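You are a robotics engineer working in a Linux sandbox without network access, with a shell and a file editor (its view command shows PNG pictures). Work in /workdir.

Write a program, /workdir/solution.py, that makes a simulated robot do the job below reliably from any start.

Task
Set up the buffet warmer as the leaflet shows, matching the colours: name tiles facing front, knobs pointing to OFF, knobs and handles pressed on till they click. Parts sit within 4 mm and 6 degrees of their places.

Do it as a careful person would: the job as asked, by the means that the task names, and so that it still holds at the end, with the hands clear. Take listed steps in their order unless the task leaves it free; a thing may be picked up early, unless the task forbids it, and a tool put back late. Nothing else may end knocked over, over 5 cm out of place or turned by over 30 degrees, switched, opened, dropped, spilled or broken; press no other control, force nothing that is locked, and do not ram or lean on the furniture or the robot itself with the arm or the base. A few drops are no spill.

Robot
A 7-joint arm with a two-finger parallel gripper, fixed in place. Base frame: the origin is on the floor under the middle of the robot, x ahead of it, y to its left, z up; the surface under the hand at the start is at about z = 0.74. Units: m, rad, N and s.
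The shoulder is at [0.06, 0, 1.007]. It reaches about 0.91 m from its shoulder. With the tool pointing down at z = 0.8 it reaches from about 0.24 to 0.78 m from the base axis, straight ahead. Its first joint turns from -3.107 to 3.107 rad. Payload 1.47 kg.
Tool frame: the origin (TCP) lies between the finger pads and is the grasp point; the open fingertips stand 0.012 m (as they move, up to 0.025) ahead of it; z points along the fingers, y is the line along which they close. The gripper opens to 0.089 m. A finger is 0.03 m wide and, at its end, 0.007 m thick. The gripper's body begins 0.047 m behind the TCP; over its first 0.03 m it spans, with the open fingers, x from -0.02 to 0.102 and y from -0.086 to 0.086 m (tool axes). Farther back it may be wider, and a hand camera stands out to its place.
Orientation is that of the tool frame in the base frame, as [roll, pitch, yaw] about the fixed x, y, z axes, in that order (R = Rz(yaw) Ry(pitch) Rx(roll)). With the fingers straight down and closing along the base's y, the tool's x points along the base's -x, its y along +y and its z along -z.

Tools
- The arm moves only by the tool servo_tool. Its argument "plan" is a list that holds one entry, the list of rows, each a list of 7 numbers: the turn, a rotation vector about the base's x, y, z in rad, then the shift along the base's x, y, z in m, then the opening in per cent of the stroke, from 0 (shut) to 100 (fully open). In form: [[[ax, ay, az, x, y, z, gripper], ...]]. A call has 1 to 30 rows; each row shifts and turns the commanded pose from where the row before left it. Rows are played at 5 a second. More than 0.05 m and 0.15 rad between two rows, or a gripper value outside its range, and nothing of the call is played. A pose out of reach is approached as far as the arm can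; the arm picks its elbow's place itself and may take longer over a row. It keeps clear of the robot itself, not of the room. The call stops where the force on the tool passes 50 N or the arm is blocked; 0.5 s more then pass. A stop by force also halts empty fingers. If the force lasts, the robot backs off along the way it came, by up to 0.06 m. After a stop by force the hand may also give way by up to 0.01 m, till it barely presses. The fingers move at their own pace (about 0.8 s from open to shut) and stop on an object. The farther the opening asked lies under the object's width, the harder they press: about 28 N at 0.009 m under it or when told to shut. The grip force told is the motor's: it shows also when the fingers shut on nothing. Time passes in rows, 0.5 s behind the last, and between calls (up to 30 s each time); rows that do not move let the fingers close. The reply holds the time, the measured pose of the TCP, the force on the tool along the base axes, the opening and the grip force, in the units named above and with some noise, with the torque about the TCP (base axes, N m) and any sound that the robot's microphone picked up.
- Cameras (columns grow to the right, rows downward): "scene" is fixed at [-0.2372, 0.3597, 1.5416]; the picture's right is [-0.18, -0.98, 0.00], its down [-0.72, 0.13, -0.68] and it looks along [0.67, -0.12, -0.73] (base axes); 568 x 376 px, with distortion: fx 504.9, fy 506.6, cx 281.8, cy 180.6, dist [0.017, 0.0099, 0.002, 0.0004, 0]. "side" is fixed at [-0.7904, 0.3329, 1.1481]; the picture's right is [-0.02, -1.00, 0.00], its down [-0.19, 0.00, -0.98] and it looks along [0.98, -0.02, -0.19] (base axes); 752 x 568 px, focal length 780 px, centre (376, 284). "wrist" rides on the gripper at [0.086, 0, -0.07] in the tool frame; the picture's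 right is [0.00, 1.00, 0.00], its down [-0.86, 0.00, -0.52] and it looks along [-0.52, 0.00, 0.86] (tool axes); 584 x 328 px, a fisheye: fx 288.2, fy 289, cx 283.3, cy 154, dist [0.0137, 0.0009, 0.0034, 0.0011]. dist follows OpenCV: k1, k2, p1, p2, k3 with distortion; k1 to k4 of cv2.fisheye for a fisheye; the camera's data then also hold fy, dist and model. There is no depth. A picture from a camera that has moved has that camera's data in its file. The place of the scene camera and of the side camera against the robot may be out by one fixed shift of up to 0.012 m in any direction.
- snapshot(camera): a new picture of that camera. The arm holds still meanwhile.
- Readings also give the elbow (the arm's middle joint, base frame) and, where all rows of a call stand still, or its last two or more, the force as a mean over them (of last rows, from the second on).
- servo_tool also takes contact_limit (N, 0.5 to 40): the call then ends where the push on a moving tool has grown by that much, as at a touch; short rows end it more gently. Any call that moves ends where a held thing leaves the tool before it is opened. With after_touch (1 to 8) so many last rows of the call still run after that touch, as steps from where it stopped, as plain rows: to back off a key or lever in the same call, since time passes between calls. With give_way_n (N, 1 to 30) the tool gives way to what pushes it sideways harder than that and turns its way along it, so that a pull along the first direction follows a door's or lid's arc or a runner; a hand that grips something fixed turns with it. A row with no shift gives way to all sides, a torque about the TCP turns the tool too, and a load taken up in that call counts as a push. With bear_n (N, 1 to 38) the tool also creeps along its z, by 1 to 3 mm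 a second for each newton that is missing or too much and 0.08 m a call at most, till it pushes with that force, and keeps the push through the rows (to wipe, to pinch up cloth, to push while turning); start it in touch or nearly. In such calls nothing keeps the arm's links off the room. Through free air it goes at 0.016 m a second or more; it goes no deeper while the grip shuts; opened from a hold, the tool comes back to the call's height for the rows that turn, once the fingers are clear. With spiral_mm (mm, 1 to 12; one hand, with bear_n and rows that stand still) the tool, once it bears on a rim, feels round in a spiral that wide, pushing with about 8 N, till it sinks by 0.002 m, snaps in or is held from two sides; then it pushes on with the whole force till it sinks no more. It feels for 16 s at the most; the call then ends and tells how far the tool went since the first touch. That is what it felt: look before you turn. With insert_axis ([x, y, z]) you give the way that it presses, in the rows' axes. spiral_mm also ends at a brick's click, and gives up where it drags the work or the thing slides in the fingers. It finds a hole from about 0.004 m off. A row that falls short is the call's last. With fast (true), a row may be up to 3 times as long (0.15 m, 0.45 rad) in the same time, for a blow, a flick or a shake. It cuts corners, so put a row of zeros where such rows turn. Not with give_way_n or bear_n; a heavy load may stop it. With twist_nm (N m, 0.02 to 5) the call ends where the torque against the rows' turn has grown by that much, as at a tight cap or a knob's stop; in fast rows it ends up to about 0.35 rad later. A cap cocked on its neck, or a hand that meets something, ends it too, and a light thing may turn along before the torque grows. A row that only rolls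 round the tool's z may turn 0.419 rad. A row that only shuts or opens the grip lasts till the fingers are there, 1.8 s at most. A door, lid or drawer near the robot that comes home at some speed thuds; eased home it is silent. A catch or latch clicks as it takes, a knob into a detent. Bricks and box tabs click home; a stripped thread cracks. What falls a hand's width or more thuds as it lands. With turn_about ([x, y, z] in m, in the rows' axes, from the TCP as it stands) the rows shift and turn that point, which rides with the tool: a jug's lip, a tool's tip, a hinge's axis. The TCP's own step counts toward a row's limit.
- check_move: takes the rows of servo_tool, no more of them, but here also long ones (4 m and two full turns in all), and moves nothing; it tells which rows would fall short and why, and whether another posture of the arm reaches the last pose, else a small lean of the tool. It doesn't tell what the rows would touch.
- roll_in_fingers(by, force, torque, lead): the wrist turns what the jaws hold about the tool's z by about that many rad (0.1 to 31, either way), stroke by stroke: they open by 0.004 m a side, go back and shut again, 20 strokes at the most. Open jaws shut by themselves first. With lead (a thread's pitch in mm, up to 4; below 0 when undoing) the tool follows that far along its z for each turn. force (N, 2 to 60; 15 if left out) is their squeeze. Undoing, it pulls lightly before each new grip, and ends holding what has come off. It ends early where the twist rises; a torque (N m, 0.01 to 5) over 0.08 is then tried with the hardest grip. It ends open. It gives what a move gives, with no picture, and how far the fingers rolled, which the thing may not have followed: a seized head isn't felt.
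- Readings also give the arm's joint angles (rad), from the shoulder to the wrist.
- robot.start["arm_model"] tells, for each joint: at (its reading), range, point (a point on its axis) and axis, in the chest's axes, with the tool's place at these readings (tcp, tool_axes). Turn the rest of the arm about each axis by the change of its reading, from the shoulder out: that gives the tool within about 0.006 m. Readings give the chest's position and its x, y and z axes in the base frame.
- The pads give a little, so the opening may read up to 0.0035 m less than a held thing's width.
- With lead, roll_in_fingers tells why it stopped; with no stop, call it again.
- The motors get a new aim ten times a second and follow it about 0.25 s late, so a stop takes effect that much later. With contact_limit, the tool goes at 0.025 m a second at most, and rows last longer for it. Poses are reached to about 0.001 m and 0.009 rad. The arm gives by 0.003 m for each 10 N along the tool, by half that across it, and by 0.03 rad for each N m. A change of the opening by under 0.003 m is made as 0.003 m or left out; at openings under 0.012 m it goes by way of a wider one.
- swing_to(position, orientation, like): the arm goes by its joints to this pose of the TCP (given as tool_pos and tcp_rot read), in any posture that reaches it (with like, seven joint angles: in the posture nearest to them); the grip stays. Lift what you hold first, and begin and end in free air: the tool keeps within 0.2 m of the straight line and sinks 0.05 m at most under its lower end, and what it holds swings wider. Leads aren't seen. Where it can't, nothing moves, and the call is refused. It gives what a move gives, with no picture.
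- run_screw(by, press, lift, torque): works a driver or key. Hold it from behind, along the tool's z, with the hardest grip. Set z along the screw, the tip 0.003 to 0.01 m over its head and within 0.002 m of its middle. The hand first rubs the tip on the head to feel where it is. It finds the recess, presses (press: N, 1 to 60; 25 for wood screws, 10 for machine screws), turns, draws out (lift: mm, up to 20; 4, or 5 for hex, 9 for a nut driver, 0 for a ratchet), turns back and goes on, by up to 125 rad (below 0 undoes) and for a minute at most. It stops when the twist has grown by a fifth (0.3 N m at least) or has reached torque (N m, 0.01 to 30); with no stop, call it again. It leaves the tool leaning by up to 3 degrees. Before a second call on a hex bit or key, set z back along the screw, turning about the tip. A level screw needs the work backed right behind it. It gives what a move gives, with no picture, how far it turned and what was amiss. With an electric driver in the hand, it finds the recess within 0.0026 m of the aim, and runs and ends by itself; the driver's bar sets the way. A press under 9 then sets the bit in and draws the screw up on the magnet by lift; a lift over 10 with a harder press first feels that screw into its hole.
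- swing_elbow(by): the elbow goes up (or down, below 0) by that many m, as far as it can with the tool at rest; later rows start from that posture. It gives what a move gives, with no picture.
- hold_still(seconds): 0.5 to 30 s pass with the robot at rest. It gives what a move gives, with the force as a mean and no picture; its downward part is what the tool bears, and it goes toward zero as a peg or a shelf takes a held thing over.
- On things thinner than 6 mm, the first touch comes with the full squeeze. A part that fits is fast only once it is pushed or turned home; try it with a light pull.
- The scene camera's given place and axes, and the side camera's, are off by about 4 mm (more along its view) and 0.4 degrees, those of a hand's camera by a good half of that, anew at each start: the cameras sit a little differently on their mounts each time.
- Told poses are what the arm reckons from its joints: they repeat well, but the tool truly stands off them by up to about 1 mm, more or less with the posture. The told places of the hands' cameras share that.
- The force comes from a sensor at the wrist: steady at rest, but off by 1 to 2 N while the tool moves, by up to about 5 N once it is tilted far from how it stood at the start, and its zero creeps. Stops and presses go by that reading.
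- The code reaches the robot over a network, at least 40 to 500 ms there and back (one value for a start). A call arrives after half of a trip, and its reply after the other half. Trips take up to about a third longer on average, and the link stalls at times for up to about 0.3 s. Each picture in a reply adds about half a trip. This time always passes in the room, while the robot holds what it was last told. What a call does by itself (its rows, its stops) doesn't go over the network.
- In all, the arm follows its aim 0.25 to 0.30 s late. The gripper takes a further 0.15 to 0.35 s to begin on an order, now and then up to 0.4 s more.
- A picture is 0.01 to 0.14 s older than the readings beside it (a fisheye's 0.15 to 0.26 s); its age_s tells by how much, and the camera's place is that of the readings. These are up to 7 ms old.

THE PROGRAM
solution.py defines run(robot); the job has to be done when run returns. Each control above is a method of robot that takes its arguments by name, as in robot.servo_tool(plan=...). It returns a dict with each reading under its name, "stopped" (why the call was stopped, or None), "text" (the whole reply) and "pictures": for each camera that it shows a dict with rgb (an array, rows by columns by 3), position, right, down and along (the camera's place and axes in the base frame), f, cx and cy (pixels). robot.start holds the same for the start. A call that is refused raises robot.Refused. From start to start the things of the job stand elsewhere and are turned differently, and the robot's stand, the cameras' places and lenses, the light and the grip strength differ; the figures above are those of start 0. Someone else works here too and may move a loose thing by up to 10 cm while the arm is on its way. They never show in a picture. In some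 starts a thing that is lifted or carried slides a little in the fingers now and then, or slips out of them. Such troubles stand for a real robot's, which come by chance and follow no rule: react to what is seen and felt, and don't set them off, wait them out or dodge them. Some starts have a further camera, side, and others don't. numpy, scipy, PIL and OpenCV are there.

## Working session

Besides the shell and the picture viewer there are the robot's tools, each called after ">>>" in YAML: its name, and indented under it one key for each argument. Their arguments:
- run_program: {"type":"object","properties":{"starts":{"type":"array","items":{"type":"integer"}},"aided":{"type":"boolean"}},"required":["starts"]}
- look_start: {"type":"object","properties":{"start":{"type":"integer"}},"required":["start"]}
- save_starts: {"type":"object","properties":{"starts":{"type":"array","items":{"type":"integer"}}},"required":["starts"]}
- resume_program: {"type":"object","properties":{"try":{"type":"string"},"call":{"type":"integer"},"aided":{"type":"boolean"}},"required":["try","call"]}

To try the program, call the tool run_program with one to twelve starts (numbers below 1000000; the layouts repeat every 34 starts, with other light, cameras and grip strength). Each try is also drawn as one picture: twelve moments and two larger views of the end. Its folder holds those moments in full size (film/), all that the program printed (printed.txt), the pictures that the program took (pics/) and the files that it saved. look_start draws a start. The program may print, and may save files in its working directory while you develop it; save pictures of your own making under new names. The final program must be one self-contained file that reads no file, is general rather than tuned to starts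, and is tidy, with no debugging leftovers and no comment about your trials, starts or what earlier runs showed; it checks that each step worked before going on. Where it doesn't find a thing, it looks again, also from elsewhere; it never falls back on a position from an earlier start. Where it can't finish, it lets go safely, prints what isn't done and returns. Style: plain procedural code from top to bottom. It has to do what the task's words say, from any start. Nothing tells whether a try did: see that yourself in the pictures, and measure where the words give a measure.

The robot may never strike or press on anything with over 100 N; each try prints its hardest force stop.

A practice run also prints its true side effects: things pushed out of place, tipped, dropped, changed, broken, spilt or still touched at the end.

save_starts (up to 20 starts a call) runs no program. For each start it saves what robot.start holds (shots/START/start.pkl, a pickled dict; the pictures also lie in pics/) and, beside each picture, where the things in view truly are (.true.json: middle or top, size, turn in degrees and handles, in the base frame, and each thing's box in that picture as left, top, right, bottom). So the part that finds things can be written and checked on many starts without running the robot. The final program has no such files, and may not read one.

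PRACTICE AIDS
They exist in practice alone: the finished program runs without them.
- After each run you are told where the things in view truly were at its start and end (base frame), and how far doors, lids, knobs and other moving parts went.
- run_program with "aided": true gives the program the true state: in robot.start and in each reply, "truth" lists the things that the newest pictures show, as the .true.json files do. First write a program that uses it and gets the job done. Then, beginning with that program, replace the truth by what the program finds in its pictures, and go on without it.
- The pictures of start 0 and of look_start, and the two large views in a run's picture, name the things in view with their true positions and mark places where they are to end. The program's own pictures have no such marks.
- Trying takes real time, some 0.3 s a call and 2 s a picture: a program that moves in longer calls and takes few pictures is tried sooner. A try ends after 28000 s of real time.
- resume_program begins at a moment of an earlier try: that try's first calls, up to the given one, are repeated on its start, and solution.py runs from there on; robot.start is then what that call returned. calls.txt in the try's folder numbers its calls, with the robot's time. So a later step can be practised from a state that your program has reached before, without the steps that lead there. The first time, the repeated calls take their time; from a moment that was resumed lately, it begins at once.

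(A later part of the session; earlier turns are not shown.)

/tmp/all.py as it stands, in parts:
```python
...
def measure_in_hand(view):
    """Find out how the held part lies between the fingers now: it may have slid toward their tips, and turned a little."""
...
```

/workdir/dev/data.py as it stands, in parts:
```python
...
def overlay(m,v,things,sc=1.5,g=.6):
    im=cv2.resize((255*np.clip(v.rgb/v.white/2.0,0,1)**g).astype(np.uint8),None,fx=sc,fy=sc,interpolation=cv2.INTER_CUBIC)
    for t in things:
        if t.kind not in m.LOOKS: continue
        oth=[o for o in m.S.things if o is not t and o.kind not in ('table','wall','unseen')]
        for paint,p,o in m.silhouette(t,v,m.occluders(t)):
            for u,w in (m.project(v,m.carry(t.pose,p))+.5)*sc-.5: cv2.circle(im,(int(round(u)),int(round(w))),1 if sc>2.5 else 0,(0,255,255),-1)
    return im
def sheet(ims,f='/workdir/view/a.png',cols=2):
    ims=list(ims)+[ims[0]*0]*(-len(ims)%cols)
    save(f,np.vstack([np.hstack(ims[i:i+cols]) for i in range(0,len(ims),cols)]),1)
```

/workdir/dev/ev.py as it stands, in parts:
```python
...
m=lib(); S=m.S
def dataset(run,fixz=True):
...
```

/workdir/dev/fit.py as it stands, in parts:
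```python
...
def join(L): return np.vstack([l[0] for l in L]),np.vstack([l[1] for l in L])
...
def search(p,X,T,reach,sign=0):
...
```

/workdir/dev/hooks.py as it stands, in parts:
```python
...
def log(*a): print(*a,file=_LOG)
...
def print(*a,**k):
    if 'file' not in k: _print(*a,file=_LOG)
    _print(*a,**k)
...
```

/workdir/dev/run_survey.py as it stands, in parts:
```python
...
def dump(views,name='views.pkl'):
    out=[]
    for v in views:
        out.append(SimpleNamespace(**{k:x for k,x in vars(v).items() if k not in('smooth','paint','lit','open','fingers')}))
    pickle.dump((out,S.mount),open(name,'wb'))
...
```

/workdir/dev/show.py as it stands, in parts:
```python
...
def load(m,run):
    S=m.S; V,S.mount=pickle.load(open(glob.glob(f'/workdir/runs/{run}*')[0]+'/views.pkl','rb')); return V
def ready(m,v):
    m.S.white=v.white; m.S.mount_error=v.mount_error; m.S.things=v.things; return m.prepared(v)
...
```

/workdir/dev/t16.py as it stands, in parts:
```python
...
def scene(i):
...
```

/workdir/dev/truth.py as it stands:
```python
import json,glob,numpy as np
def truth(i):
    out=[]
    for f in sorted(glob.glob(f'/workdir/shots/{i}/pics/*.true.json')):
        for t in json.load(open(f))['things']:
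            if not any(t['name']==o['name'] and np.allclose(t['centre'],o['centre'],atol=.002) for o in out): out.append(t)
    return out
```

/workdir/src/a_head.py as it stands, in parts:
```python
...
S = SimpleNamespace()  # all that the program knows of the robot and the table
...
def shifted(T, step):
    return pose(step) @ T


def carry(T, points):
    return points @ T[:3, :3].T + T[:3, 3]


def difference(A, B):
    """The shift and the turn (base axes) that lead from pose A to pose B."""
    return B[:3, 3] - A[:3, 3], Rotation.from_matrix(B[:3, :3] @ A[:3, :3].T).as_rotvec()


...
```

View /workdir/start0/pics/000_scene.png

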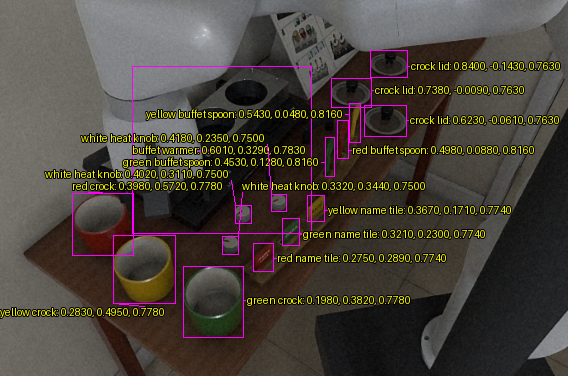

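```bash
cd /workdir && cat dev/slides.py | head -40; for s in 2 3 41; do python dev/slides.py runs/013_start$s; done
```

```text
import sys,re,glob,numpy as np
for d in sys.argv[1:]:
    txt=open(d+'/log.txt').read(); print('==',d)
    for blk in re.split(r'\n(?=t\d+ TAKE)',txt)[1:]:
        h=blk.split('\n')[0]; T=re.findall(r'TRUE in hand-est \[(.*?)\] yaw (\S+) tilt (\d+)',blk); F=re.findall(r'v(\d+) fit \w+ (\S+) d \[(.*?)\] t \[(.*?)\] in hand',blk)
        ab=re.findall(r'above (\S+)',blk); pl=re.findall(r'TRUE placed-est \[(.*?)\] yaw (\S+) tilt (\d+)',blk); sn=re.findall(r"bear_n': (\d+).*snap",blk)
        f=lambda s:' '.join(s.split())
        print(' '.join(h.split()[2:4])[:9].ljust(9),'v'+F[0][0] if F else '',' | '.join('%s y%s t%s'%(f(a),b if 'knob' in h or 'tile' in h or 'spoon' in h else '',c) for a,b,c in T[:2]),'FIT',' | '.join('%s %s r%s'%(s,f(a).replace('-0. ','').replace(' 0. ',' '),b.split()[1]) for _,s,a,b in F[:2]),'AB',' '.join(ab[:7]),'+%d'%(len(ab)-7) if len(ab)>7 else '',sn or '')
== runs/013_start2
handle No v13  FIT 0.36 0. -1.8 r-0.7 | 0.62 0.2 0.1 r-0.8 AB 1.5  ['20']
handle No v18  FIT 0.33 -0.2 -0.4 r1.7 | 0.47 2.3 -1.3 r1.8 AB 9.0 10.4 0.9  ['20']
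knob None v23 -1.3 0.2 1.6 y0.6 t0 | -0.6 0.9 1.1 y0.7 t0 FIT 0.39 -0.4 -0.1 r-0.7 | 0.35 0.7 -0.1 r0.3 AB 2.1  ['25']
knob None v28 -1. -0.7 1.5 y0.8 t0 | -1.3 0.3 1.2 y0.8 t0 FIT 0.34 -0.7 -0.2 r-0.8 | 0.33 0.4 -0.4 r0.3 AB 2.2  ['20']
knob None v33 -1. 0.6 1.3 y-2.0 t0 | 0.2 -0.3 0.8 y-2.2 t0 FIT 0.28 0. 0. r-0.1 | 0.78 2.2 -1.4 r1.2 AB 2.1  ['25']
crock yel v38 -0.1 -2.9 1. y t0 | 0.3 -3.2 0.9 y t0 FIT 0.42 -1.6 0.7 r-0.9 | 0.34 -1.4 1.1 r-0.7 AB 1.1  
crock red v43 0.7 -2.5 1.9 y t0 | 0.4 -2.9 2.7 y t0 FIT 0.66 -2. 1.9 r-1.3 | 0.62 -1.6 2.2 r-1.2 AB 2.2  
crock gre v48 -1. 2.2 1.7 y t0 | -0.4 1.1 1.1 y t0 FIT 0.63 -2.7 2.1 r-1.3 | 0.56 -2.5 1.8 r-1.1 AB 0.7  
lid None  v53 -1.2 -0.2 0.6 y t0 | -1. -0.5 1.4 y t0 FIT 0.65 1. 0.7 r2.3 | 0.53 0.3 1. r1.3 AB 0.3  
lid None  v58 -2. 0.2 1.1 y t0 | -1.9 -0.5 1.7 y t0 FIT 0.68 1. 0.7 r3.2 | 0.54 0. 0.7 r1.6 AB 0.7  
lid None  v63 -2.1 -0.7 1.4 y t0 | -2. -0.3 1.5 y t0 FIT 0.63 0.5 0.9 r2.2 | 0.42 0.2 1. r1.8 AB -0.1  
tile yell v68 -0.7 0.1 0.9 y-0.2 t0 | -0.6 0.3 0. y-0.2 t0 FIT 0.00 0. 0. r0. | 0.88 -0.4 -1.2 r-0.6 AB 0.0  
tile red  v73 -2.2 0.1 1.5 y0.2 t1 | -3.4 0.1 1.2 y0.5 t1 FIT 0.75 -1.9 -0.8 r-1.7 | 0.76 -3.3 0.7 r-1.3 AB -0.2  
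tile gree   FIT  AB   
tile gree v82 -1.5 -0.2 1.1 y-0.0 t1 | -1.6 0.3 0.2 y0.6 t0 FIT 0.85 -1.4 -0. r-0.8 | 0.53 -2.2 0.7 r-1.7 AB -0.4  
spoon yel v87 -0.9 0.9 2.3 y1.3 t0 | -0.3 -0.1 2.6 y1.0 t1 FIT 0.57 -3.9 1.3 r-2. | 0.57 0.8 0. r-0.5 AB -2.9  
spoon red v92 -0.6 0.4 2.4 y-0.6 t0 | -1.1 -0.1 2.7 y-0.5 t0 FIT 0.77 0.3 0.4 r-0.2 | 0.87 -0.9 0.7 r-0.6 AB -2.7  
spoon gre v97 -0.9 0.5 1.3 y0.1 t0 | -1.4 -0.1 1.2 y-0.0 t0 FIT 0.69 1.1 0.9 r0.9 | 0.87 -1.1 0.1 r-0.5 AB -4.0  
== runs/013_start3
handle No v13  FIT 0.28 -1.2 0.1 r-2.6 | 0.51 0.7 -3.2 r1.1 AB -0.3  ['20']
knob None   FIT  AB   
knob None v22 0.8 0.2 1.6 y-4.6 t0 | 1.1 -0.4 1.4 y-4.6 t1 FIT 0.29 0. 0.5 r-0.5 | 0.62 1.1 0.4 r0.4 AB 3.2  ['20']
knob None v27 -1.1 1. 1.4 y0.3 t0 | -0.7 0.9 1.5 y0.5 t0 FIT 0.59 -0.1 1.3 r0.7 | 0.71 0.6 0. r0.3 AB 10.9 12.0 10.9 2.9  ['20']
knob None   FIT  AB   
knob None v37 0.8 0.6 1.5 y-0.1 t1 | -0. 0.9 1.9 y0.3 t0 FIT 0.19 -2.2 -2. r-1.7 | 0.43 0.6 0.2 r1.4 AB 10.7 12.3 2.9  ['20']
crock yel v42 0.3 2.5 0.6 y t0 | 1.6 4. 0.6 y t0 FIT 0.37 -2.2 0.7 r-1.1 | 0.32 -1.8 0.9 r-1. AB -0.2  
crock red v47 -0.4 -2.3 2. y t0 | -0.1 -1.5 2.3 y t0 FIT 0.65 -2.8 1.6 r-1.4 | 0.64 -2.5 1.7 r-1.4 AB 1.0  
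crock gre v52 -0.1 -1.6 1.7 y t0 | 0.9 -1.8 1.8 y t0 FIT 0.69 -1.6 1.6 r-0.8 | 0.59 -2. 1.8 r-0.8 AB 1.3  
lid None  v57 -1.4 1. 0.4 y t0 | -1.1 0.2 0.8 y t0 FIT 0.43 -0.7 -2.7 r-4.1 | 0.50 0.6 0.2 r1.3 AB 4.7 -0.7  
lid None  v62 -1.6 0.4 1.2 y t0 | -1.5 0.8 1.3 y t0 FIT 0.71 0.8 1.1 r2.6 | 0.49 0.3 0.9 r1.4 AB 6.8 6.5 0.7  
lid None  v67 -1. 1.1 1.6 y t0 | -1. 0.5 1. y t0 FIT 0.72 0.2 -0.2 r1.1 | 0.56 0.5 0. r1.1 AB -0.2  
tile yell v72 -1.6 -0.5 1.1 y-0.2 t0 | -0.6 -0.4 1.2 y0.3 t0 FIT 0.68 -2.9 -0.4 r-1.5 | 0.36 -3.8 -0.7 r-2.2 AB -0.1  
tile red  v77 0.6 0.1 0.9 y-0.6 t0 | 0. 0.1 1.1 y0.2 t1 FIT 0.47 1.2 -0.6 r0.7 | 0.85 1.3 -0.8 r1.7 AB 0.0  
tile gree v82 -0. 0.6 1. y-0.0 t0 | 0.2 -0.7 1.3 y-0.0 t0 FIT 0.23 1.7 -0.7 r1. | 0.63 -1.5 1.8 r-1.7 AB 0.4  
spoon yel v87 -1.1 -0.9 2.2 y-2.4 t0 | -2.2 -0.8 3. y-2.7 t0 FIT 0.42 -6.7 4.4 r-3.5 | 0.49 -2.7 1.9 r-0.3 AB 30.6 31.3 31.3 31.3 10.5 4.2 -3.8  
spoon red v92 -1.4 -0.3 2.4 y0.8 t0 | -0.9 -0.8 2.4 y1.2 t0 FIT 0.36 -6.9 3.1 r-3.3 | 0.67 -1.8 2.2 r-0.5 AB -2.1  
spoon gre v97 -0.1 -0.8 1.6 y0.1 t0 | -0.2 -0.4 1.9 y-0.1 t0 FIT 0.57 2.1 0.8 r1.6 | 0.72 0.2 -0.3 r-0.7 AB -2.2  
== runs/013_start41
handle No v13  FIT 0.46 1.8 -2.5 r0.5 | 0.58 2.6 -4. r1.3 AB -0.2  ['20']
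handle No v18  FIT 0.29 -2. -0.3 r-3.3 | 0.30 1.9 -5.3 r1. AB 0.6  ['20']
knob None v23 0.9 0.6 -0.6 y1.1 t0 | 0.3 -0.7 -0.1 y1.1 t0 FIT 0.33 -0.8 -0.7 r-0.4 | 0.67 -0.4 -1.1 r-1.3 AB 1.2  ['20']
knob None   FIT  AB   
knob None   FIT  AB   
knob None   FIT  AB   
knob None v40 0.3 0.3 1.1 y-1.3 t0 | 0.2 0.5 0.4 y-1.7 t0 FIT 0.22 0.1 0. r0.1 | 0.23 0.5 -0.5 r0.3 AB 2.0  ['20']
crock yel v45 -0.2 2.4 0.1 y t0 | 0.7 2.9 0.1 y t0 FIT 0.32 -2.1 0.4 r-1. | 0.31 -2.1 0.7 r-1.1 AB -0.0  
crock red   FIT  AB   
crock red v54 0.3 -0.7 1.3 y t0 | 0.3 -1. 4.7 y t0 FIT 0.64 -2. 1.1 r-0.8 | 0.64 -1.9 4.5 r-1. AB 4.4 4.3 6.2 7.7 4.3 6.0 7.2 +17 
crock gre v60 -1.3 -1.7 1.1 y t0 | -0.8 -1.9 0.9 y t0 FIT 0.67 -2.7 0.9 r-0.9 | 0.61 -2.6 1.2 r-0.8 AB 1.3  
lid None  v65 -2.1 0.6 -1.1 y t0 | -1.2 0.3 0.2 y t0 FIT 0.58 -0.5 -1.1 r0.8 | 0.52 1.3 -0.5 r2.8 AB -0.8  
lid None  v70 -0.8 0.7 0.6 y t0 | -2.2 1.2 8.4 y t0 FIT 0.71 1. 0.1 r1.5 | 0.57 -1. 7.9 r0.5 AB 8.3 8.1 8.1 8.3 8.6 8.5 8.2 +50 
lid None  v76 -3.3 0.8 8.8 y t0 | -2.9 0.4 9.5 y t0 FIT 0.55 -0.8 6.9 r2.5 | 0.62 -1.8 8.3 r1.5 AB 9.0 9.0 9.1 8.9 8.8 9.1 9.0 +50 
tile yell v82 -0.4 -0.7 0.1 y-0.4 t1 | -0.6 -0.7 0.1 y0.1 t0 FIT 0.00 0. 0. r0. | 0.93 0.3 -1.2 r0. AB 0.1  
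tile red  v87 1.8 0.4 0.3 y-0.0 t0 | 1.6 0.5 0.2 y0.1 t0 FIT 0.66 0.3 -0.1 r-0. | 0.77 0.3 -0. r0.5 AB 0.3  
tile gree v92 -0.7 0.4 0.5 y0.0 t1 | -0.4 0.6 0.4 y0.0 t1 FIT 0.54 -0.9 0.2 r0.2 | 0.50 -0.4 0.2 r0. AB 0.1  
spoon yel v97 0.6 0.5 0.7 y0.1 t0 | 1. 0.6 0.9 y0.1 t0 FIT 0.72 4.2 -0.3 r1.5 | 0.42 2.3 0.4 r1.1 AB -4.5  
spoon red v102 -0.1 1. 1.3 y-0.0 t0 | 0.4 1.3 1.4 y0.1 t0 FIT 0.66 -1.6 -0.2 r-0.6 | 0.74 0. -0.6 r-0.2 AB -3.2  
spoon gre v107 0.5 0.4 1. y0.3 t0 | 0.8 0.4 0.7 y0.3 t1 FIT 0.74 -1.4 -0.9 r-0.7 | 0.82 0.6 0.7 r0.5 AB -3.5  
```

```bash
cd /workdir && head -90 runs/013_start2/log.txt | cut -c1-230
```

```text
t68 known warmer:0.00 table:0.00 leaflet:0.00 crock:0.45 crock:0.55 crock:0.69 lid:1.08 lid:1.07 lid:1.01 spoon:1.07 spoon:0.91 spoon:0.90 tile:0.91 tile:1.08 tile:1.02 handle:1.09 handle:1.09 knob:1.26 knob:1.26 knob:1.06 table 0
t68 TAKE handle None cost 0.1 w17 grip z [ 0.2  0.  -1. ] x [-1.   0.  -0.2] at [-138.7  132.8    0. ] r[  -0.    -0.  -177.4] [0.2 0.2 0.  2.1 0.2 1.  0.8]
    v11 fit handle 0.53 d [-1.5 -0.5  0. ] t [ 0.   0.  -1.5] [-140.2  132.3    0. ] r[  -0.    -0.  -178.9]
    v12 fit handle 0.42 d [-0.  -0.8 -0. ] t [ 0.   0.  -1.3] [-140.2  131.5   -0. ] r[  0.    0.  179.8]
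    t118 play {} asked [0. 0. 0.] went [ 0.1 -0.2  0.4] F [-0.3  0.1  0.1] gap 18.0 |  
    v13 fit handle 0.36 d [ 0.  -0.  -1.8] t [ 0.  -0.7 -0. ] in hand
    v14 fit handle 0.62 d [0.2 0.  0.1] t [ 0.  -0.8  0. ] in hand
    v14 fit warmer 0.85 d [-0.2 -0.9 -0.9] t [0. 0. 0.] [0. 0. 0.] r[ 0.  0. -0.]
      above 1.5
    t144 play {'bear_n': 16, 'insert_axis': [0, 0, -1]} asked [0. 0. 0.] went [ 0.1  0.  -0.1] F [-5.4 -1.7 15.6] gap 18.0 |  
    t146 play {'bear_n': 20, 'insert_axis': [0, 0, -1]} asked [0. 0. 0.] went [-0.4 -0.2 -1.1] F [-9.1 -2.5 19.5] gap 18.0 |  heard: snap
    v15 fit handle 0.69 d [-0.2 -0.6  0.4] t [-0.3  0.4 -0.3] [-200.4   -1.6   75.5] r[ -0.5   0.1 -90.3]
t153 TAKE handle None cost 0.2 w17 grip z [-0.  0. -1.] x [ 1. -0. -0.] at [-27.  142.1   0. ] r[  0.   0. -12.] [ 0.5 -0.  -0.   2.4 -0.   0.8  1.4]
    v16 fit handle 0.53 d [-1.4  0.5  0. ] t [ 0.  0. -0.] [-28.4 142.7   0. ] r[  0.    0.  -12.1]
    v17 fit handle 0.57 d [ 1.5 -0.1  0. ] t [0.  0.  0.1] [-26.9 142.5   0. ] r[  0.   0. -12.]
    t177 play {} asked [0. 0. 0.] went [0.  0.  0.1] F [ 0.1  0.2 -0.2] gap 18.0 |  
    v18 fit handle 0.33 d [-0.2 -0.  -0.4] t [0.  1.7 0. ] in hand
    v19 fit handle 0.47 d [ 2.3  0.  -1.3] t [-0.   1.8  0. ] in hand
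    v19 fit warmer 0.93 d [-0.2 -1.1 -0.2] t [ 0.  0. -0.] [-0.  0.  0.] r[ 0.  0. -0.]
      above 9.0
      above 10.4
      above 0.9
    t212 play {'bear_n': 16, 'insert_axis': [0, 0, -1]} asked [0. 0. 0.] went [ 0.   0.2 -0.2] F [-3.8 -4.7 16. ] gap 18.0 |  
    t215 play {'bear_n': 20, 'insert_axis': [0, 0, -1]} asked [0. 0. 0.] went [-0.4 -0.2 -0.9] F [-4.8 -6.7 19.7] gap 18.0 |  heard: snap
    v20 fit handle 0.65 d [-0.5 -1.6  1.9] t [-0.   0.7 -0. ] [199.2  -2.8  77.7] r[ 0.6  0.6 90. ]
t222 TAKE knob None cost 3.2 w30 grip z [ 0. -0. -1.] x [-0.7  0.7 -0. ] at [136.9 156.2   0. ] r[  0.    0.  111.2] [ 0.9 -0.1 -0.   2.6 -0.   0.7  0.5]
    v21 fit knob 0.39 d [-1.3 -0.5 -0. ] t [0. 0. 0.] [135.6 155.7  -0. ] r[  0.    0.  111.2]
    v22 fit knob 0.41 d [0.1 0.3 0. ] t [0. 0. 0.] [135.7 156.    0. ] r[  0.    0.  112.3]
    t254 play {} asked [0. 0. 0.] went [0. 0. 0.] F [ 0.   0.  -0.1] gap 30.0 |  
    v23 fit knob 0.39 d [-0.4 -0.  -0.1] t [ 0.  -0.7 -0. ] in hand
      TRUE in hand-est [-1.3  0.2  1.6] yaw 0.6 tilt 0
    v24 fit knob 0.35 d [ 0.7 -0.  -0.1] t [0.  0.3 0. ] in hand
      TRUE in hand-est [-0.6  0.9  1.1] yaw 0.7 tilt 0
    v24 fit warmer 0.88 d [-0.3  0.1 -0.2] t [ 0.  0. -0.] [0. 0. 0.] r[ 0.  0. -0.]
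      above 2.1
    t279 play {'bear_n': 16, 'insert_axis': [0, 0, -1]} asked [0. 0. 0.] went [ 0.   0.  -0.1] F [-6.7 -4.1 15.5] gap 30.0 |  
    t281 play {'bear_n': 20, 'insert_axis': [0, 0, -1]} asked [0. 0. 0.] went [ 0.1  0.  -0.1] F [-9.  -5.2 19.7] gap 30.0 |  
    t283 play {'bear_n': 25, 'insert_axis': [0, 0, -1]} asked [0. 0. 0.] went [-0.4  1.1 -7.1] F [-8.6 -4.  19.4] gap 30.0 |  heard: snap
    t286 NEWPOS white heat knob [640. 310. 782.] tilt 0 yaw 137.0 tool [640.7 308.9 797.2] was []
    v25 fit knob 0.51 d [-0.  -0.5  0.5] t [ 0.1 -0.1 -0. ] [-95.3 -95.4  32.3] r[ 0.1 -0.1 -0. ]
      TRUE placed-est [ 0.1 -0.4 -1.1] yaw 0.8 tilt 0
t290 TAKE knob None cost 3.3 w30 grip z [ 0. -0. -1.] x [-0.7  0.7 -0. ] at [ 55.  136.8   0. ] r[  0.    0.  156.6] [ 0.7 -0.   0.   2.5  0.   0.7 -0.5]
    v26 fit knob 0.68 d [-0.5 -0.4  0. ] t [0. 0. 0.] [ 54.5 136.4   0. ] r[  0.    0.  156.6]
    v27 fit knob 0.61 d [ 0.  -0.2  0. ] t [0. 0. 0.] [ 54.5 136.2   0. ] r[  0.    0.  155.7]
    t322 play {} asked [0. 0. 0.] went [ 0.   0.1 -0.1] F [-0.1  0.  -0.2] gap 30.0 |  
    v28 fit knob 0.34 d [-0.7 -0.  -0.2] t [ 0.  -0.8  0. ] in hand
      TRUE in hand-est [-1.  -0.7  1.5] yaw 0.8 tilt 0
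    v29 fit knob 0.33 d [ 0.4 -0.  -0.4] t [-0.   0.3 -0. ] in hand
      TRUE in hand-est [-1.3  0.3  1.2] yaw 0.8 tilt 0
    v29 fit warmer 0.90 d [-0.2  0.2 -0.4] t [ 0.  0. -0.] [-0.  0.  0.] r[ 0.  0. -0.]
      above 2.2
    t349 play {'bear_n': 16, 'insert_axis': [0, 0, -1]} asked [0. 0. 0.] went [ 0.1  0.  -0.1] F [-6.2 -5.9 16.2] gap 30.0 |  
    t351 play {'bear_n': 20, 'insert_axis': [0, 0, -1]} asked [0. 0. 0.] went [-0.3 -0.3 -1.5] F [-8.4 -7.8 19.5] gap 30.0 |  heard: snap
    t355 NEWPOS white heat knob [549. 397. 782.] tilt 0 yaw 137.0 tool [549.6 396.4 803.5] was [array([640., 310., 782.])]
    v30 fit knob 0.53 d [ 0.2 -0.5  0.2] t [0. 0. 0.] [ 29.9 -95.4  31.8] r[ 0.  0. -0.]
      TRUE placed-est [ 1.  -0.4 -0.8] yaw 0.8 tilt 0
t359 TAKE knob None cost 3.9 w30 grip z [ 0.2 -0.  -1. ] x [ 1.  -0.   0.2] at [199.4 133.7   0. ] r[  -0.    -0.  -137.9] [ 1.1 -0.1 -0.   2.5 -0.3  0.6  1.4]
    v31 fit knob 0.46 d [-0.7 -0.2 -0. ] t [0. 0. 0.] [198.6 133.5  -0. ] r[  -0.    -0.  -137.9]
    v32 fit knob 0.44 d [-0.2 -0.   0. ] t [0. 0. 0.] [198.4 133.5  -0. ] r[  -0.    -0.  -138.8]
    t385 play {} asked [0. 0. 0.] went [-0.8 -0.6  0.4] F [ 0.4  0.2 -0.1] gap 30.0 |  
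    v33 fit knob 0.28 d [-0.  0.  0.] t [ 0.  -0.1 -0. ] in hand
      TRUE in hand-est [-1.   0.6  1.3] yaw -2.0 tilt 0
    v34 fit knob 0.78 d [ 2.2  0.  -1.4] t [-0.   1.2  0. ] in hand
      TRUE in hand-est [ 0.2 -0.3  0.8] yaw -2.2 tilt 0
    v34 fit warmer 0.88 d [ 0.4 -0.7 -0.6] t [ 0.  0. -0.] [0. 0. 0.] r[0. 0. 0.]
      above 2.1
    t413 play {'bear_n': 16, 'insert_axis': [0, 0, -1]} asked [0. 0. 0.] went [ 0.1  0.  -0.1] F [-6.7 -9.1 16.2] gap 30.0 |  
    t415 play {'bear_n': 20, 'insert_axis': [0, 0, -1]} asked [0. 0. 0.] went [ 0.  -0.1 -0.6] F [ -7.7 -10.7  19.3] gap 30.0 |  
    t417 play {'bear_n': 25, 'insert_axis': [0, 0, -1]} asked [0. 0. 0.] went [-0.9  0.  -7.4] F [ -8.9 -11.7  20.6] gap 30.0 |  heard: snap
    t421 NEWPOS white heat knob [459. 483. 782.] tilt 0 yaw 134.0 tool [461.9 481.3 799.9] was [array([549., 397., 782.])]
    v35 fit knob 0.85 d [-0.3  0.   0.9] t [-0.1 -0.2  0. ] [155.  -95.8  32.3] r[-0.1 -0.2 -0. ]
      TRUE placed-est [-0.1  0.7 -0.7] yaw -2.2 tilt 0
t425 TAKE crock yellow cost 0.7 w7 grip z [-0.1  0.  -1. ] x [-0. -1. -0.] at [336.1  65.3   0. ] r[  0.    0.  178.6] [ 1.4  0.2 -0.   2.  -0.1  0.9  0.1]
    v36 fit crock 0.41 d [-1.2 -1.   0.1] t [0. 0. 0.] [334.9  64.3   0.1] r[  0.    0.  178.6]
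    v37 fit crock 0.43 d [-0.3  0.2  0.3] t [0. 0. 0.] [334.6  64.5   0.5] r[  0.    0.  178.6]
    t454 play {} asked [0. 0. 0.] went [ 0.1 -0.1 -0.1] F [ 0.6 -0.1  0. ] gap 7.5 |  
    v38 fit crock 0.42 d [-1.6  0.   0.7] t [-0.  -0.9 -0. ] in hand
      TRUE in hand-est [-0.1 -2.9  1. ] yaw 91.8 tilt 0
    v39 fit crock 0.34 d [-1.4 -0.   1.1] t [ 0.  -0.7 -0. ] in hand
      TRUE in hand-est [ 0.3 -3.2  0.9] yaw 92.8 tilt 0
    v39 fit warmer 0.82 d [-0.3 -0.9 -0.8] t [ 0.  0. -0.] [0. 0. 0.] r[0. 0. 0.]
      above 1.1
    t480 NEWPOS yellow crock [596. 224. 803.] tilt 0 yaw 4.0 tool [573.3 260.2 847. ] was []
    v40 fit crock 0.40 d [ 1.5 -2.3  1.1] t [0.  0.2 0. ] [-123.8   -3.2   25.3] r[  0.3   0.1 135. ]
      TRUE placed-est [ 2.4 -1.9 -0.4] yaw 92.8 tilt 0
t484 TAKE crock red cost 0.7 w7 grip z [-0.1  0.  -1. ] x [-0. -1. -0.] at [326.4 -93.6   0. ] r[  0.    0.  178.6] [ 1.3  0.7 -0.   1.3 -0.1  1.2 -0. ]
    swing ended in [ 0.8 -0.   0.4  1.4 -0.1  1.7 -0.1] wanted [ 1.3 -0.  -0.   1.4 -0.1  1.7 -0.1]
    v41 fit crock 0.72 d [-0.1 -0.5  0.3] t [0. 0. 0.] [326.4 -94.1   0.3] r[  0.    0.  178.6]
    v42 fit crock 0.76 d [-0.1 -0.1  0.3] t [0. 0. 0.] [326.2 -94.2   0.6] r[  0.    0.  178.6]
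    t520 play {} asked [0. 0. 0.] went [ 0.2 -0.3 -0.3] F [ 0.1  0.1 -0.2] gap 7.5 |  
```

```bash
cd /workdir && python - <<'E'
import json,glob
z=set()
for f in sorted(glob.glob('shots/*/pics/*wrist.true.json')+glob.glob('shots/*/pics/*scene.true.json')):
    d=json.load(open(f))
    T=d if isinstance(d,list) else d.get('things',d)
    for t in T:
        if 'warmer' in t['name']: z.add((int(f.split('/')[1]),t['centre'][2]))
print(sorted(z))
E
cat dev/t22.py; cat dev/mshow.py; ls runs/013_start41 runs/013_start41/pics | head -30
```

```text
[(0, 0.783), (1, 0.783), (2, 0.783), (3, 0.783), (4, 0.783), (5, 0.783), (6, 0.783), (7, 0.783), (8, 0.783), (9, 0.783), (10, 0.783), (11, 0.783), (12, 0.783), (13, 0.783), (14, 0.783), (15, 0.783), (16, 0.783), (17, 0.783), (18, 0.783), (19, 0.783), (20, 0.783), (21, 0.783), (22, 0.783), (23, 0.783), (24, 0.783), (25, 0.783), (26, 0.783), (27, 0.783), (28, 0.783), (29, 0.783), (30, 0.783), (31, 0.783), (32, 0.783), (33, 0.783), (41, 0.783), (47, 0.783)]
# in-hand measure vs logged truth
from ev import *
import re
E={}
for run in sys.argv[1:]:
    info,_,(sv,w,TT,M)=dataset(run); V=load(m,run); txt=open('/workdir/runs/'+run+'/log.txt').read(); seen=set()
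    for blk in re.split(r'\n(?=t\d+ TAKE)',txt)[1:]:
      for n,(k,rest) in enumerate(re.findall(r'v(\d+) fit \w+ \S+ d [^\n]*in hand\n(?:[^\n]*NEWPOS[^\n]*\n)*( *TRUE in hand[^\n]*)?',blk)[:2]):
        v=V[int(k)]; v.mount_error=M; ready(m,v); S.held=[t for t in v.things if t.is_held][0]; S.tool=v.tool; S.gap=v.gap; S.in_hand=H0=v.held[1]; kind=S.held.kind
        mid=np.array([0,0,dict(knob=10,crock=38,lid=23.5,tile=22,spoon=64,handle=23)[kind]/1e3])
        tr=np.array(re.search(r'\[(.*?)\]',rest).group(1).split(),float) if rest else np.zeros(3)
        if kind=='crock': S.in_hand=m.shifted(H0,(0,np.sign(tr[1])*.002,0))
        t0=time.time(); s=m.measure_in_hand(v); d=(m.carry(S.in_hand,mid)-m.carry(H0,mid))*1e3; e=d-tr; a=np.degrees(m.difference(H0,S.in_hand)[1][1])
        E.setdefault((kind,n),[]).append(np.r_[e[0],e[2],a,s])
        if abs(e[[0,2]]).max()>2.5 or tr[2]>3.5 or s<.25: print(run[4:],k,kind,n,'est',d,'true',tr,'rot %.1f s %.2f'%(a,s),rest[-6:])
        [delattr(v,a) for a in('smooth','paint','lit','open','fingers')]
for k,e in sorted(E.items()): e=np.array(e); print(k,len(e),'mean',e.mean(0),'sd',e.std(0))
print(time.time()-t0)
# mshow.py zoom scale cols run:v,v run:v,v ... (n prefix: no outline)
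from show import *
m=lib(); z,sc,cols=int(sys.argv[1]),float(sys.argv[2]),int(sys.argv[3]); ims=[]
for arg in sys.argv[4:]:
    run,vs=arg.split(':'); V=load(m,run)
    for k in vs.split(','):
        bare=k[0]=='n'; k=int(k.lstrip('n')); v=ready(m,V[k]); T=[]
        for kind,col,P0,P in v.fits:
            c=[t for t in v.things if t.kind==kind and t.colour==col]
            h=[x for x in c if x.is_held]
            t=h[0] if h else min(c,key=lambda t:np.linalg.norm(t.pose[:3,3]-P0[:3,3])) if c else m.new_thing(kind,P,col)
            t.pose=P
            if not any(t is x for x in T): T.append(t)
        im=overlay(m,v,[] if bare else T,sc)
        if z:
            c=m.project(v,m.carry(T[0].pose,m.part_points(T[0].kind)).mean(0)) if T else np.array([283,200])
            o=(np.clip(c-z/2,0,[584-z,328-z])*sc).astype(int); n=int(z*sc)-1; im=im[o[1]:o[1]+n,o[0]:o[0]+n].copy()
        cv2.putText(im,run.split('start')[-1]+':%d'%k,(3,14),0,.5,(255,255,0),1); ims.append(im)
sheet(ims,cols=cols)
runs/013_start41:
calls.txt
film
film.png
log.txt
pics
printed.txt
solution.py
views.pkl

runs/013_start41/pics:
000_scene.json
000_scene.png
000_side.json
000_side.png
000_wrist.json
000_wrist.png
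004_wrist.json
004_wrist.png
008_wrist.json
008_wrist.png
012_wrist.json
012_wrist.png
014_wrist.json
014_wrist.png
017_wrist.json
017_wrist.png
019_wrist.json
019_wrist.png
023_wrist.json
```

```bash
cd /workdir && cat dev/ev.py dev/show.py; grep -h "fit warmer" runs/013_start{2,3,41}/log.txt | awk '{print $4}' | tr '\n' ' '; cd dev && python mshow.py 0 1 3 013_start41:n70,n71,n77,n83,n87,n88,n14,n24,n98
```

```text
# dataset of close-up views with true poses
from show import *
import copy
m=lib(); S=m.S
def dataset(run,fixz=True):
    i=int(run.split('start')[-1]); V=load(m,run); TT=true_things(m,truth(i)); W=[t for t in TT if t.kind=='warmer'][0]
    sv=[ready(m,v) for v in V[:11]]; S.things=[t for t in V[11].things]; w=copy.copy([t for t in S.things if t.kind=='warmer'][0]); S.things=[w]+[t for t in TT if t is not W]
    S.mount_error=V[11].mount_error; z0=w.pose[2,3]; m0=S.mount_error
    if fixz:
        w.pose=m.shifted(w.pose,(0,0,.74-z0)); s=m.fit(w,sv,(.005,.005,0,0,0,.02),(4,2,2,2),calibrate=True)
    M=S.mount_error; info='z0 %.1f'%(z0*1e3-740)+' werr %s'%((np.linalg.inv(W.pose)@w.pose)[:3,3]*1e3)+' mount %s -> %s'%(m0[:3,3]*1e3,M[:3,3]*1e3)
    cases=[]
    for k,v in enumerate(V):
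        if k<11 or v.held or not v.fits: continue
        kind,col,P0,P=v.fits[0]
        if P0[2,3]>.76 or kind=='warmer': continue
        c=[t for t in TT if t.kind==kind and np.linalg.norm(t.pose[:3,3]-P0[:3,3])<.008]
        if kind=='handle': c=[m.new_thing(kind,m.shifted(P0,(0,0,.74-z0)))]
        if c:
            v.mount_error=M; me=min([t for t in v.things if t.kind==kind],key=lambda t:np.linalg.norm(t.pose[:3,3]-P0[:3,3]))
            v.things=[t for t in v.things if t is not me]; cases.append((run.split('start')[-1],k,c[0],v))
    return info,cases,(sv,w,TT,M)
if __name__=='__main__':
    ALL=[]
    for run in sys.argv[1:]:
        info,cases,_=dataset(run); print(run,info); ALL+=cases
    for c in ALL: [delattr(c[3],a) for a in('smooth','paint','lit','open','fingers') if hasattr(c[3],a)]
    pickle.dump(ALL,open('/tmp/cases.pkl','wb'))
    for kind in('knob','crock','lid','tile','spoon'):
        E=[]
        for r,k,t,v in ALL:
            if t.kind!=kind: continue
            ready(m,v); p=copy.copy(t); s=m.fit(p,[v],(0.005, 0.005, 0.0003, 0, 0, .1*(kind in('tile','spoon'))), (12, 6, 3, 2)); F=m.frame((0,0,0),m.UP,v.tool[:3,0]); d,a=m.difference(t.pose,p.pose)
            E.append(np.r_[d@F[:3,:3]*1e3,np.degrees(a[2]),s]); [delattr(v,a) for a in('smooth','paint','lit','open','fingers')]
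        E=np.array(E); print(kind,len(E),'mean',E.mean(0),'sd',E.std(0),'max',abs(E).max(0),'min s %.2f'%E[:,4].min())
# show.py run views... [-s scale] [-c cols] [-z] : pictures with fitted outlines (z: crop about the fitted thing)
from data import *
import argparse
ap=argparse.ArgumentParser(); ap.add_argument('run'); ap.add_argument('v',type=int,nargs='*'); ap.add_argument('-s',type=float,default=.9); ap.add_argument('-c',type=int,default=3); ap.add_argument('-z',type=int,default=0); ap.add_argument('-n',action='store_true')
def load(m,run):
    S=m.S; V,S.mount=pickle.load(open(glob.glob(f'/workdir/runs/{run}*')[0]+'/views.pkl','rb')); return V
def ready(m,v):
    m.S.white=v.white; m.S.mount_error=v.mount_error; m.S.things=v.things; return m.prepared(v)
if __name__=='__main__':
    a=ap.parse_args(); m=lib(); V=load(m,a.run); ims=[]
    for k in a.v:
        v=ready(m,V[k]); T=[]
        for kind,col,P0,P in v.fits:
            c=[t for t in v.things if t.kind==kind and t.colour==col]
            t=min(c,key=lambda t:np.linalg.norm(t.pose[:3,3]-P0[:3,3])) if c else m.new_thing(kind,P,col)
            if v.held and v.held[0]==kind: 
                h=[x for x in v.things if getattr(x,'is_held',0)]; t=h[0] if h else t
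            t.pose=P
            if not any(t is x for x in T): T.append(t)
        im=overlay(m,v,[] if a.n else T,a.s)
        if a.z:
            c=m.project(v,m.carry(T[0].pose,m.part_points(T[0].kind)).mean(0)) if T else np.array([283,200])
            o=(np.clip(c-a.z/2,0,[584-a.z,328-a.z])*a.s).astype(int); n=int(a.z*a.s)-1; im=im[o[1]:o[1]+n,o[0]:o[0]+n].copy()
        cv2.putText(im,str(k),(3,14),0,.5,(255,255,0),1); ims.append(im)
    sheet(ims,cols=a.c)
0.85 0.93 0.88 0.90 0.88 0.82 0.76 0.58 0.68 0.62 0.60 0.64 0.70 0.77 0.70 0.70 0.72 0.93 0.71 0.85 0.71 0.90 0.74 0.72 0.62 0.67 0.75 0.75 0.50 0.60 0.96 0.83 0.89 0.96 0.86 0.72 0.92 0.89 0.75 0.75 0.67 0.68 0.70 0.71 0.71 0.76 0.78 0.79 0.60 0.57 0.70 0.73 0.72 0.65 
```

View /workdir/view/a.png

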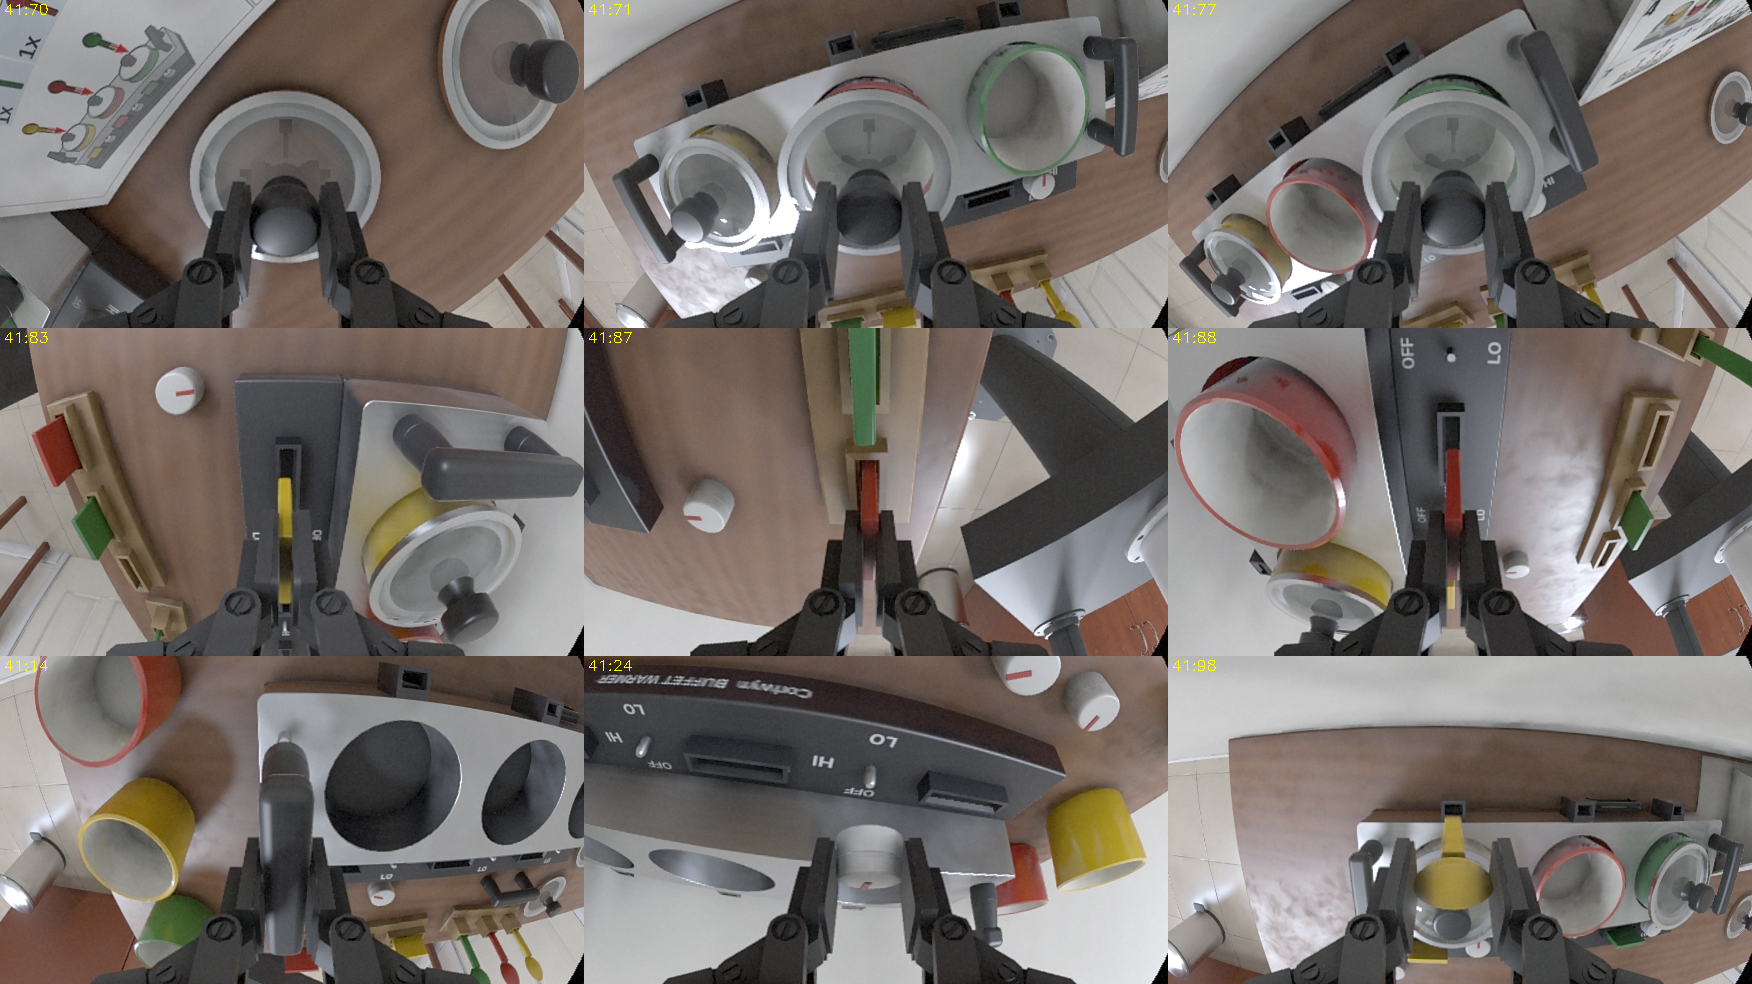

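```bash
cd /workdir/dev && cat data.py | head -60; cat > t23.py <<'E'
# cache in-hand views with logged truth
from ev import *
import re
OUT=[]
for run in sys.argv[1:]:
    info,_,(sv,w,TT,M)=dataset(run); print(run,info); V=load(m,run); txt=open('/workdir/runs/'+run+'/log.txt').read()
    for blk in re.split(r'\n(?=t\d+ TAKE)',txt)[1:]:
      for n,(k,rest) in enumerate(re.findall(r'v(\d+) fit \w+ \S+ d [^\n]*in hand\n(?:[^\n]*NEWPOS[^\n]*\n)*( *TRUE in hand[^\n]*)?',blk)[:2]):
        v=V[int(k)]; M0=v.mount_error; v.mount_error=M; kind=v.held[0]
        tr=np.array(re.search(r'\[(.*?)\]',rest).group(1).split(),float) if rest else None
        OUT.append((run.split('start')[-1],int(k),n,kind,tr,rest[-8:],v))
pickle.dump(OUT,open('/tmp/held.pkl','wb')); print(len(OUT))
E
python t23.py 013_start{2,3,6,27,41,47}
```

```text
import sys,time,pickle,glob; sys.path.insert(0,'/workdir'); sys.path.insert(0,'/workdir/dev')
import numpy as np, cv2
from truth import truth
from cam import start, save
np.set_printoptions(precision=2,suppress=True,linewidth=170)
IDS=[2,3,5,6,7,11,12,22,23,27]
def lib():
    import types; m=types.ModuleType('s')
    exec(compile(''.join(open(f).read() for f in sorted(glob.glob('/workdir/src/*.py'))),'/tmp/all.py','exec'),m.__dict__)
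    open('/tmp/all.py','w').write(''.join(open(f).read() for f in sorted(glob.glob('/workdir/src/*.py'))))
    return m
def views(i):
    V,mount=pickle.load(open(f'/workdir/runs/008_start{i}/views.pkl','rb'))
    for v in V: v.smooth=cv2.GaussianBlur(v.rgb.astype(np.float32),(0,0),.6)
    return V,mount
def setup(m,i):
    """state + prepared views of data set i"""
    S=m.S; V,mount=views(i); st=start(i); m.note(st); m.load_arm(st); S.mount=mount; S.mount_error=np.eye(4); S.white=None; S.things=[]; S.held=None; S.table=.74
    S.white=m.new_view(st['pictures']['wrist'],True).white
    for v in V: v.tool=v.told@np.linalg.inv(mount); m.prepared(v)
    return V
KINDS=dict(warmer='warmer',lid='lid',crock='crock',tile='tile',spoon='spoon',knob='knob')
def true_things(m,T):
    out=[]
    for t in T:
        k=[k for k in KINDS if k in t['name']][0]; c=t['name'].split()[0]
        P=m.pose(list(t['centre'][:2])+[t['foot_top_z'][0]],(0,0,np.radians(t['yaw'])))
        if k=='warmer': P=P@m.pose((0,.0225,0))
        out.append(m.new_thing(k,P,c if c in m.COLOURS else None)); out[-1].racked=k in('tile','spoon') and P[2,3]>.748
    return out
def overlay(m,v,things,sc=1.5,g=.6):
    im=cv2.resize((255*np.clip(v.rgb/v.white/2.0,0,1)**g).astype(np.uint8),None,fx=sc,fy=sc,interpolation=cv2.INTER_CUBIC)
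    for t in things:
        if t.kind not in m.LOOKS: continue
        oth=[o for o in m.S.things if o is not t and o.kind not in ('table','wall','unseen')]
        for paint,p,o in m.silhouette(t,v,m.occluders(t)):
            for u,w in (m.project(v,m.carry(t.pose,p))+.5)*sc-.5: cv2.circle(im,(int(round(u)),int(round(w))),1 if sc>2.5 else 0,(0,255,255),-1)
    return im
def sheet(ims,f='/workdir/view/a.png',cols=2):
    ims=list(ims)+[ims[0]*0]*(-len(ims)%cols)
    save(f,np.vstack([np.hstack(ims[i:i+cols]) for i in range(0,len(ims),cols)]),1)
013_start2 z0 1.3 werr [-0.62  0.37  0.  ] mount [-0.51  3.05  2.46] -> [-0.6   2.92  3.67]
013_start3 z0 1.0 werr [-0.84 -0.47  0.  ] mount [ 3.31 -1.49  0.29] -> [ 3.32 -1.68  1.26]
013_start6 z0 1.5 werr [ 0.03 -0.02  0.  ] mount [ 0.51 -0.82  0.76] -> [ 0.52 -0.87  2.28]
013_start27 z0 2.3 werr [-0.26 -0.64  0.  ] mount [ 1.42  0.69 -1.63] -> [1.32 0.3  0.59]
013_start41 z0 0.4 werr [-0.38  0.06  0.  ] mount [-0.06  1.15 -0.64] -> [-0.07  1.16 -0.27]
013_start47 z0 -0.4 werr [-0.61  0.29  0.  ] mount [ 1.55 -0.91  0.3 ] -> [ 1.55 -0.81 -0.07]
126
```

```bash
cd /workdir/dev && cat > t24.py <<'E'
# in-hand measure under synthetic slides
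from ev import *
D=pickle.load(open('/tmp/held.pkl','rb')); rng=np.random.default_rng(0)
kinds=sys.argv[1].split(','); 
if len(sys.argv)>2: exec(open(sys.argv[2]).read(),m.__dict__)
E={}
for r,k,n,kind,tr,rest,v in D:
    if kind not in kinds or n!=1: continue
    ready(m,v); S.held=[t for t in v.things if t.is_held][0]; S.tool=v.tool; S.gap=v.gap; H0=v.held[1]
    if tr is None: tr=np.array([0,0,15. if (r,k)==('6',14) else 1.])
    if kind=='crock': tr[1]=np.sign(tr[1])*2
    else: tr[1]=0
    HT=m.shifted(H0,tr/1e3); mid=np.array([0,0,0.]); out=[]
    for slide in (0,5,11):
        S.in_hand=m.shifted(HT,(rng.uniform(-1,1)/1e3,0,-slide/1e3)); t0=time.time()
        s=m.measure_in_hand(v); e=(m.carry(S.in_hand,mid)-m.carry(HT,mid))*1e3; a=np.degrees(m.difference(HT,S.in_hand)[1][1])
        out.append(np.r_[e[0],e[2],a,s]); E.setdefault(kind,[]).append(out[-1])
    out=np.array(out)
    if abs(out[:,:2]).max()>2.5: print(r,k,kind,tr,rest[-6:],' | '.join('%.1f %.1f r%.1f s%.2f'%tuple(o) for o in out))
    [delattr(v,a) for a in('smooth','paint','lit','open','fingers')]
for k,e in sorted(E.items()): e=np.array(e); print(k,len(e),'mean',e.mean(0),'sd',e.std(0),'min s %.2f'%e[:,3].min())
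print(time.time()-t0)
E
python t24.py lid,tile,handle,knob,spoon,crock
```

```text
3 14 handle [0. 0. 1.]  -0.4 -2.3 r0.1 s0.49 | 0.7 -4.6 r-0.0 s0.49 | -0.7 -2.3 r0.1 s0.46
3 73 tile [-0.6  0.   1.2] tilt 0 -0.0 -4.0 r-0.0 s0.30 | 0.0 -9.0 r-0.0 s0.33 | 0.6 -9.0 r-0.0 s0.31
3 83 tile [0.2 0.  1.3] tilt 0 0.8 0.5 r-0.0 s0.50 | -0.8 3.3 r-0.0 s0.60 | 0.5 0.2 r-0.0 s0.51
6 14 handle [ 0.  0. 15.]  0.7 4.9 r0.0 s0.18 | -0.1 5.8 r-0.0 s0.17 | -0.6 -15.3 r-0.0 s0.17
6 19 knob [-2.1  0.   2. ] tilt 0 0.6 -0.9 r-0.0 s0.34 | 0.9 -1.2 r-0.0 s0.34 | -0.4 -9.7 r0.0 s0.35
6 61 lid [-2.   0.  10.8] tilt 6 0.8 -3.9 r-0.0 s0.29 | -0.5 -2.9 r0.0 s0.26 | -0.9 1.0 r-0.1 s0.23
27 23 handle [0. 0. 1.]  -0.6 2.9 r-0.1 s0.39 | 0.1 -0.1 r-0.0 s0.40 | 0.1 -0.0 r-0.0 s0.39
27 28 handle [0. 0. 1.]  0.6 -2.8 r-0.0 s0.47 | 0.2 -1.2 r0.0 s0.48 | -0.3 -0.4 r0.1 s0.49
41 14 handle [0. 0. 1.]  1.1 -3.4 r0.1 s0.48 | -0.2 -2.6 r0.0 s0.38 | 0.2 -2.8 r0.1 s0.40
41 19 handle [0. 0. 1.]  0.1 -3.1 r-0.1 s0.28 | 0.6 -3.6 r-0.1 s0.28 | -0.7 2.0 r-0.0 s0.26
47 14 handle [0. 0. 1.]  -0.2 13.9 r-0.0 s0.30 | 0.7 13.3 r-0.1 s0.29 | 0.2 11.1 r0.1 s0.24
crock 36 mean [-0.13 -0.48 -0.05  0.45] sd [0.54 0.51 0.12 0.16] min s 0.18
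handle 27 mean [0.04 0.33 0.01 0.39] sd [0.58 5.75 0.07 0.12] min s 0.17
knob 36 mean [ 0.05 -0.42  0.    0.34] sd [0.59 1.74 0.03 0.09] min s 0.17
lid 36 mean [-0.02 -0.26 -0.06  0.46] sd [0.4  1.13 0.15 0.12] min s 0.23
spoon 27 mean [ 0.19 -0.71 -0.04  0.7 ] sd [0.56 0.78 0.1  0.11] min s 0.44
tile 27 mean [ 0.21 -1.04  0.    0.66] sd [0.47 2.57 0.05 0.19] min s 0.30
0.503347635269165
```

```bash
cd /workdir/dev && cat > t25.py <<'E'
from ev import *
D=pickle.load(open('/tmp/held.pkl','rb')); ims=[]
for r,k,n,kind,tr,rest,v in D:
    if '%s:%d'%(r,k) not in sys.argv[1:]: continue
    ready(m,v); S.held=[t for t in v.things if t.is_held][0]; S.tool=v.tool; S.gap=v.gap; H0=v.held[1]
    if tr is None: tr=np.array([0,0,15. if (r,k)==('6',14) else 1.])
    tr[1]=0; S.held.pose=S.tool@m.shifted(H0,tr/1e3)
    im=overlay(m,v,[S.held],2.2)[100:,450:830].copy(); cv2.putText(im,'%s:%d'%(r,k),(3,14),0,.5,(255,255,0),1); ims.append(im)
sheet(ims,cols=5)
E
python t25.py 3:14 6:14 47:14 41:14 41:19 3:73 3:83 6:19 6:61 27:23
```

```text
(no output)
```

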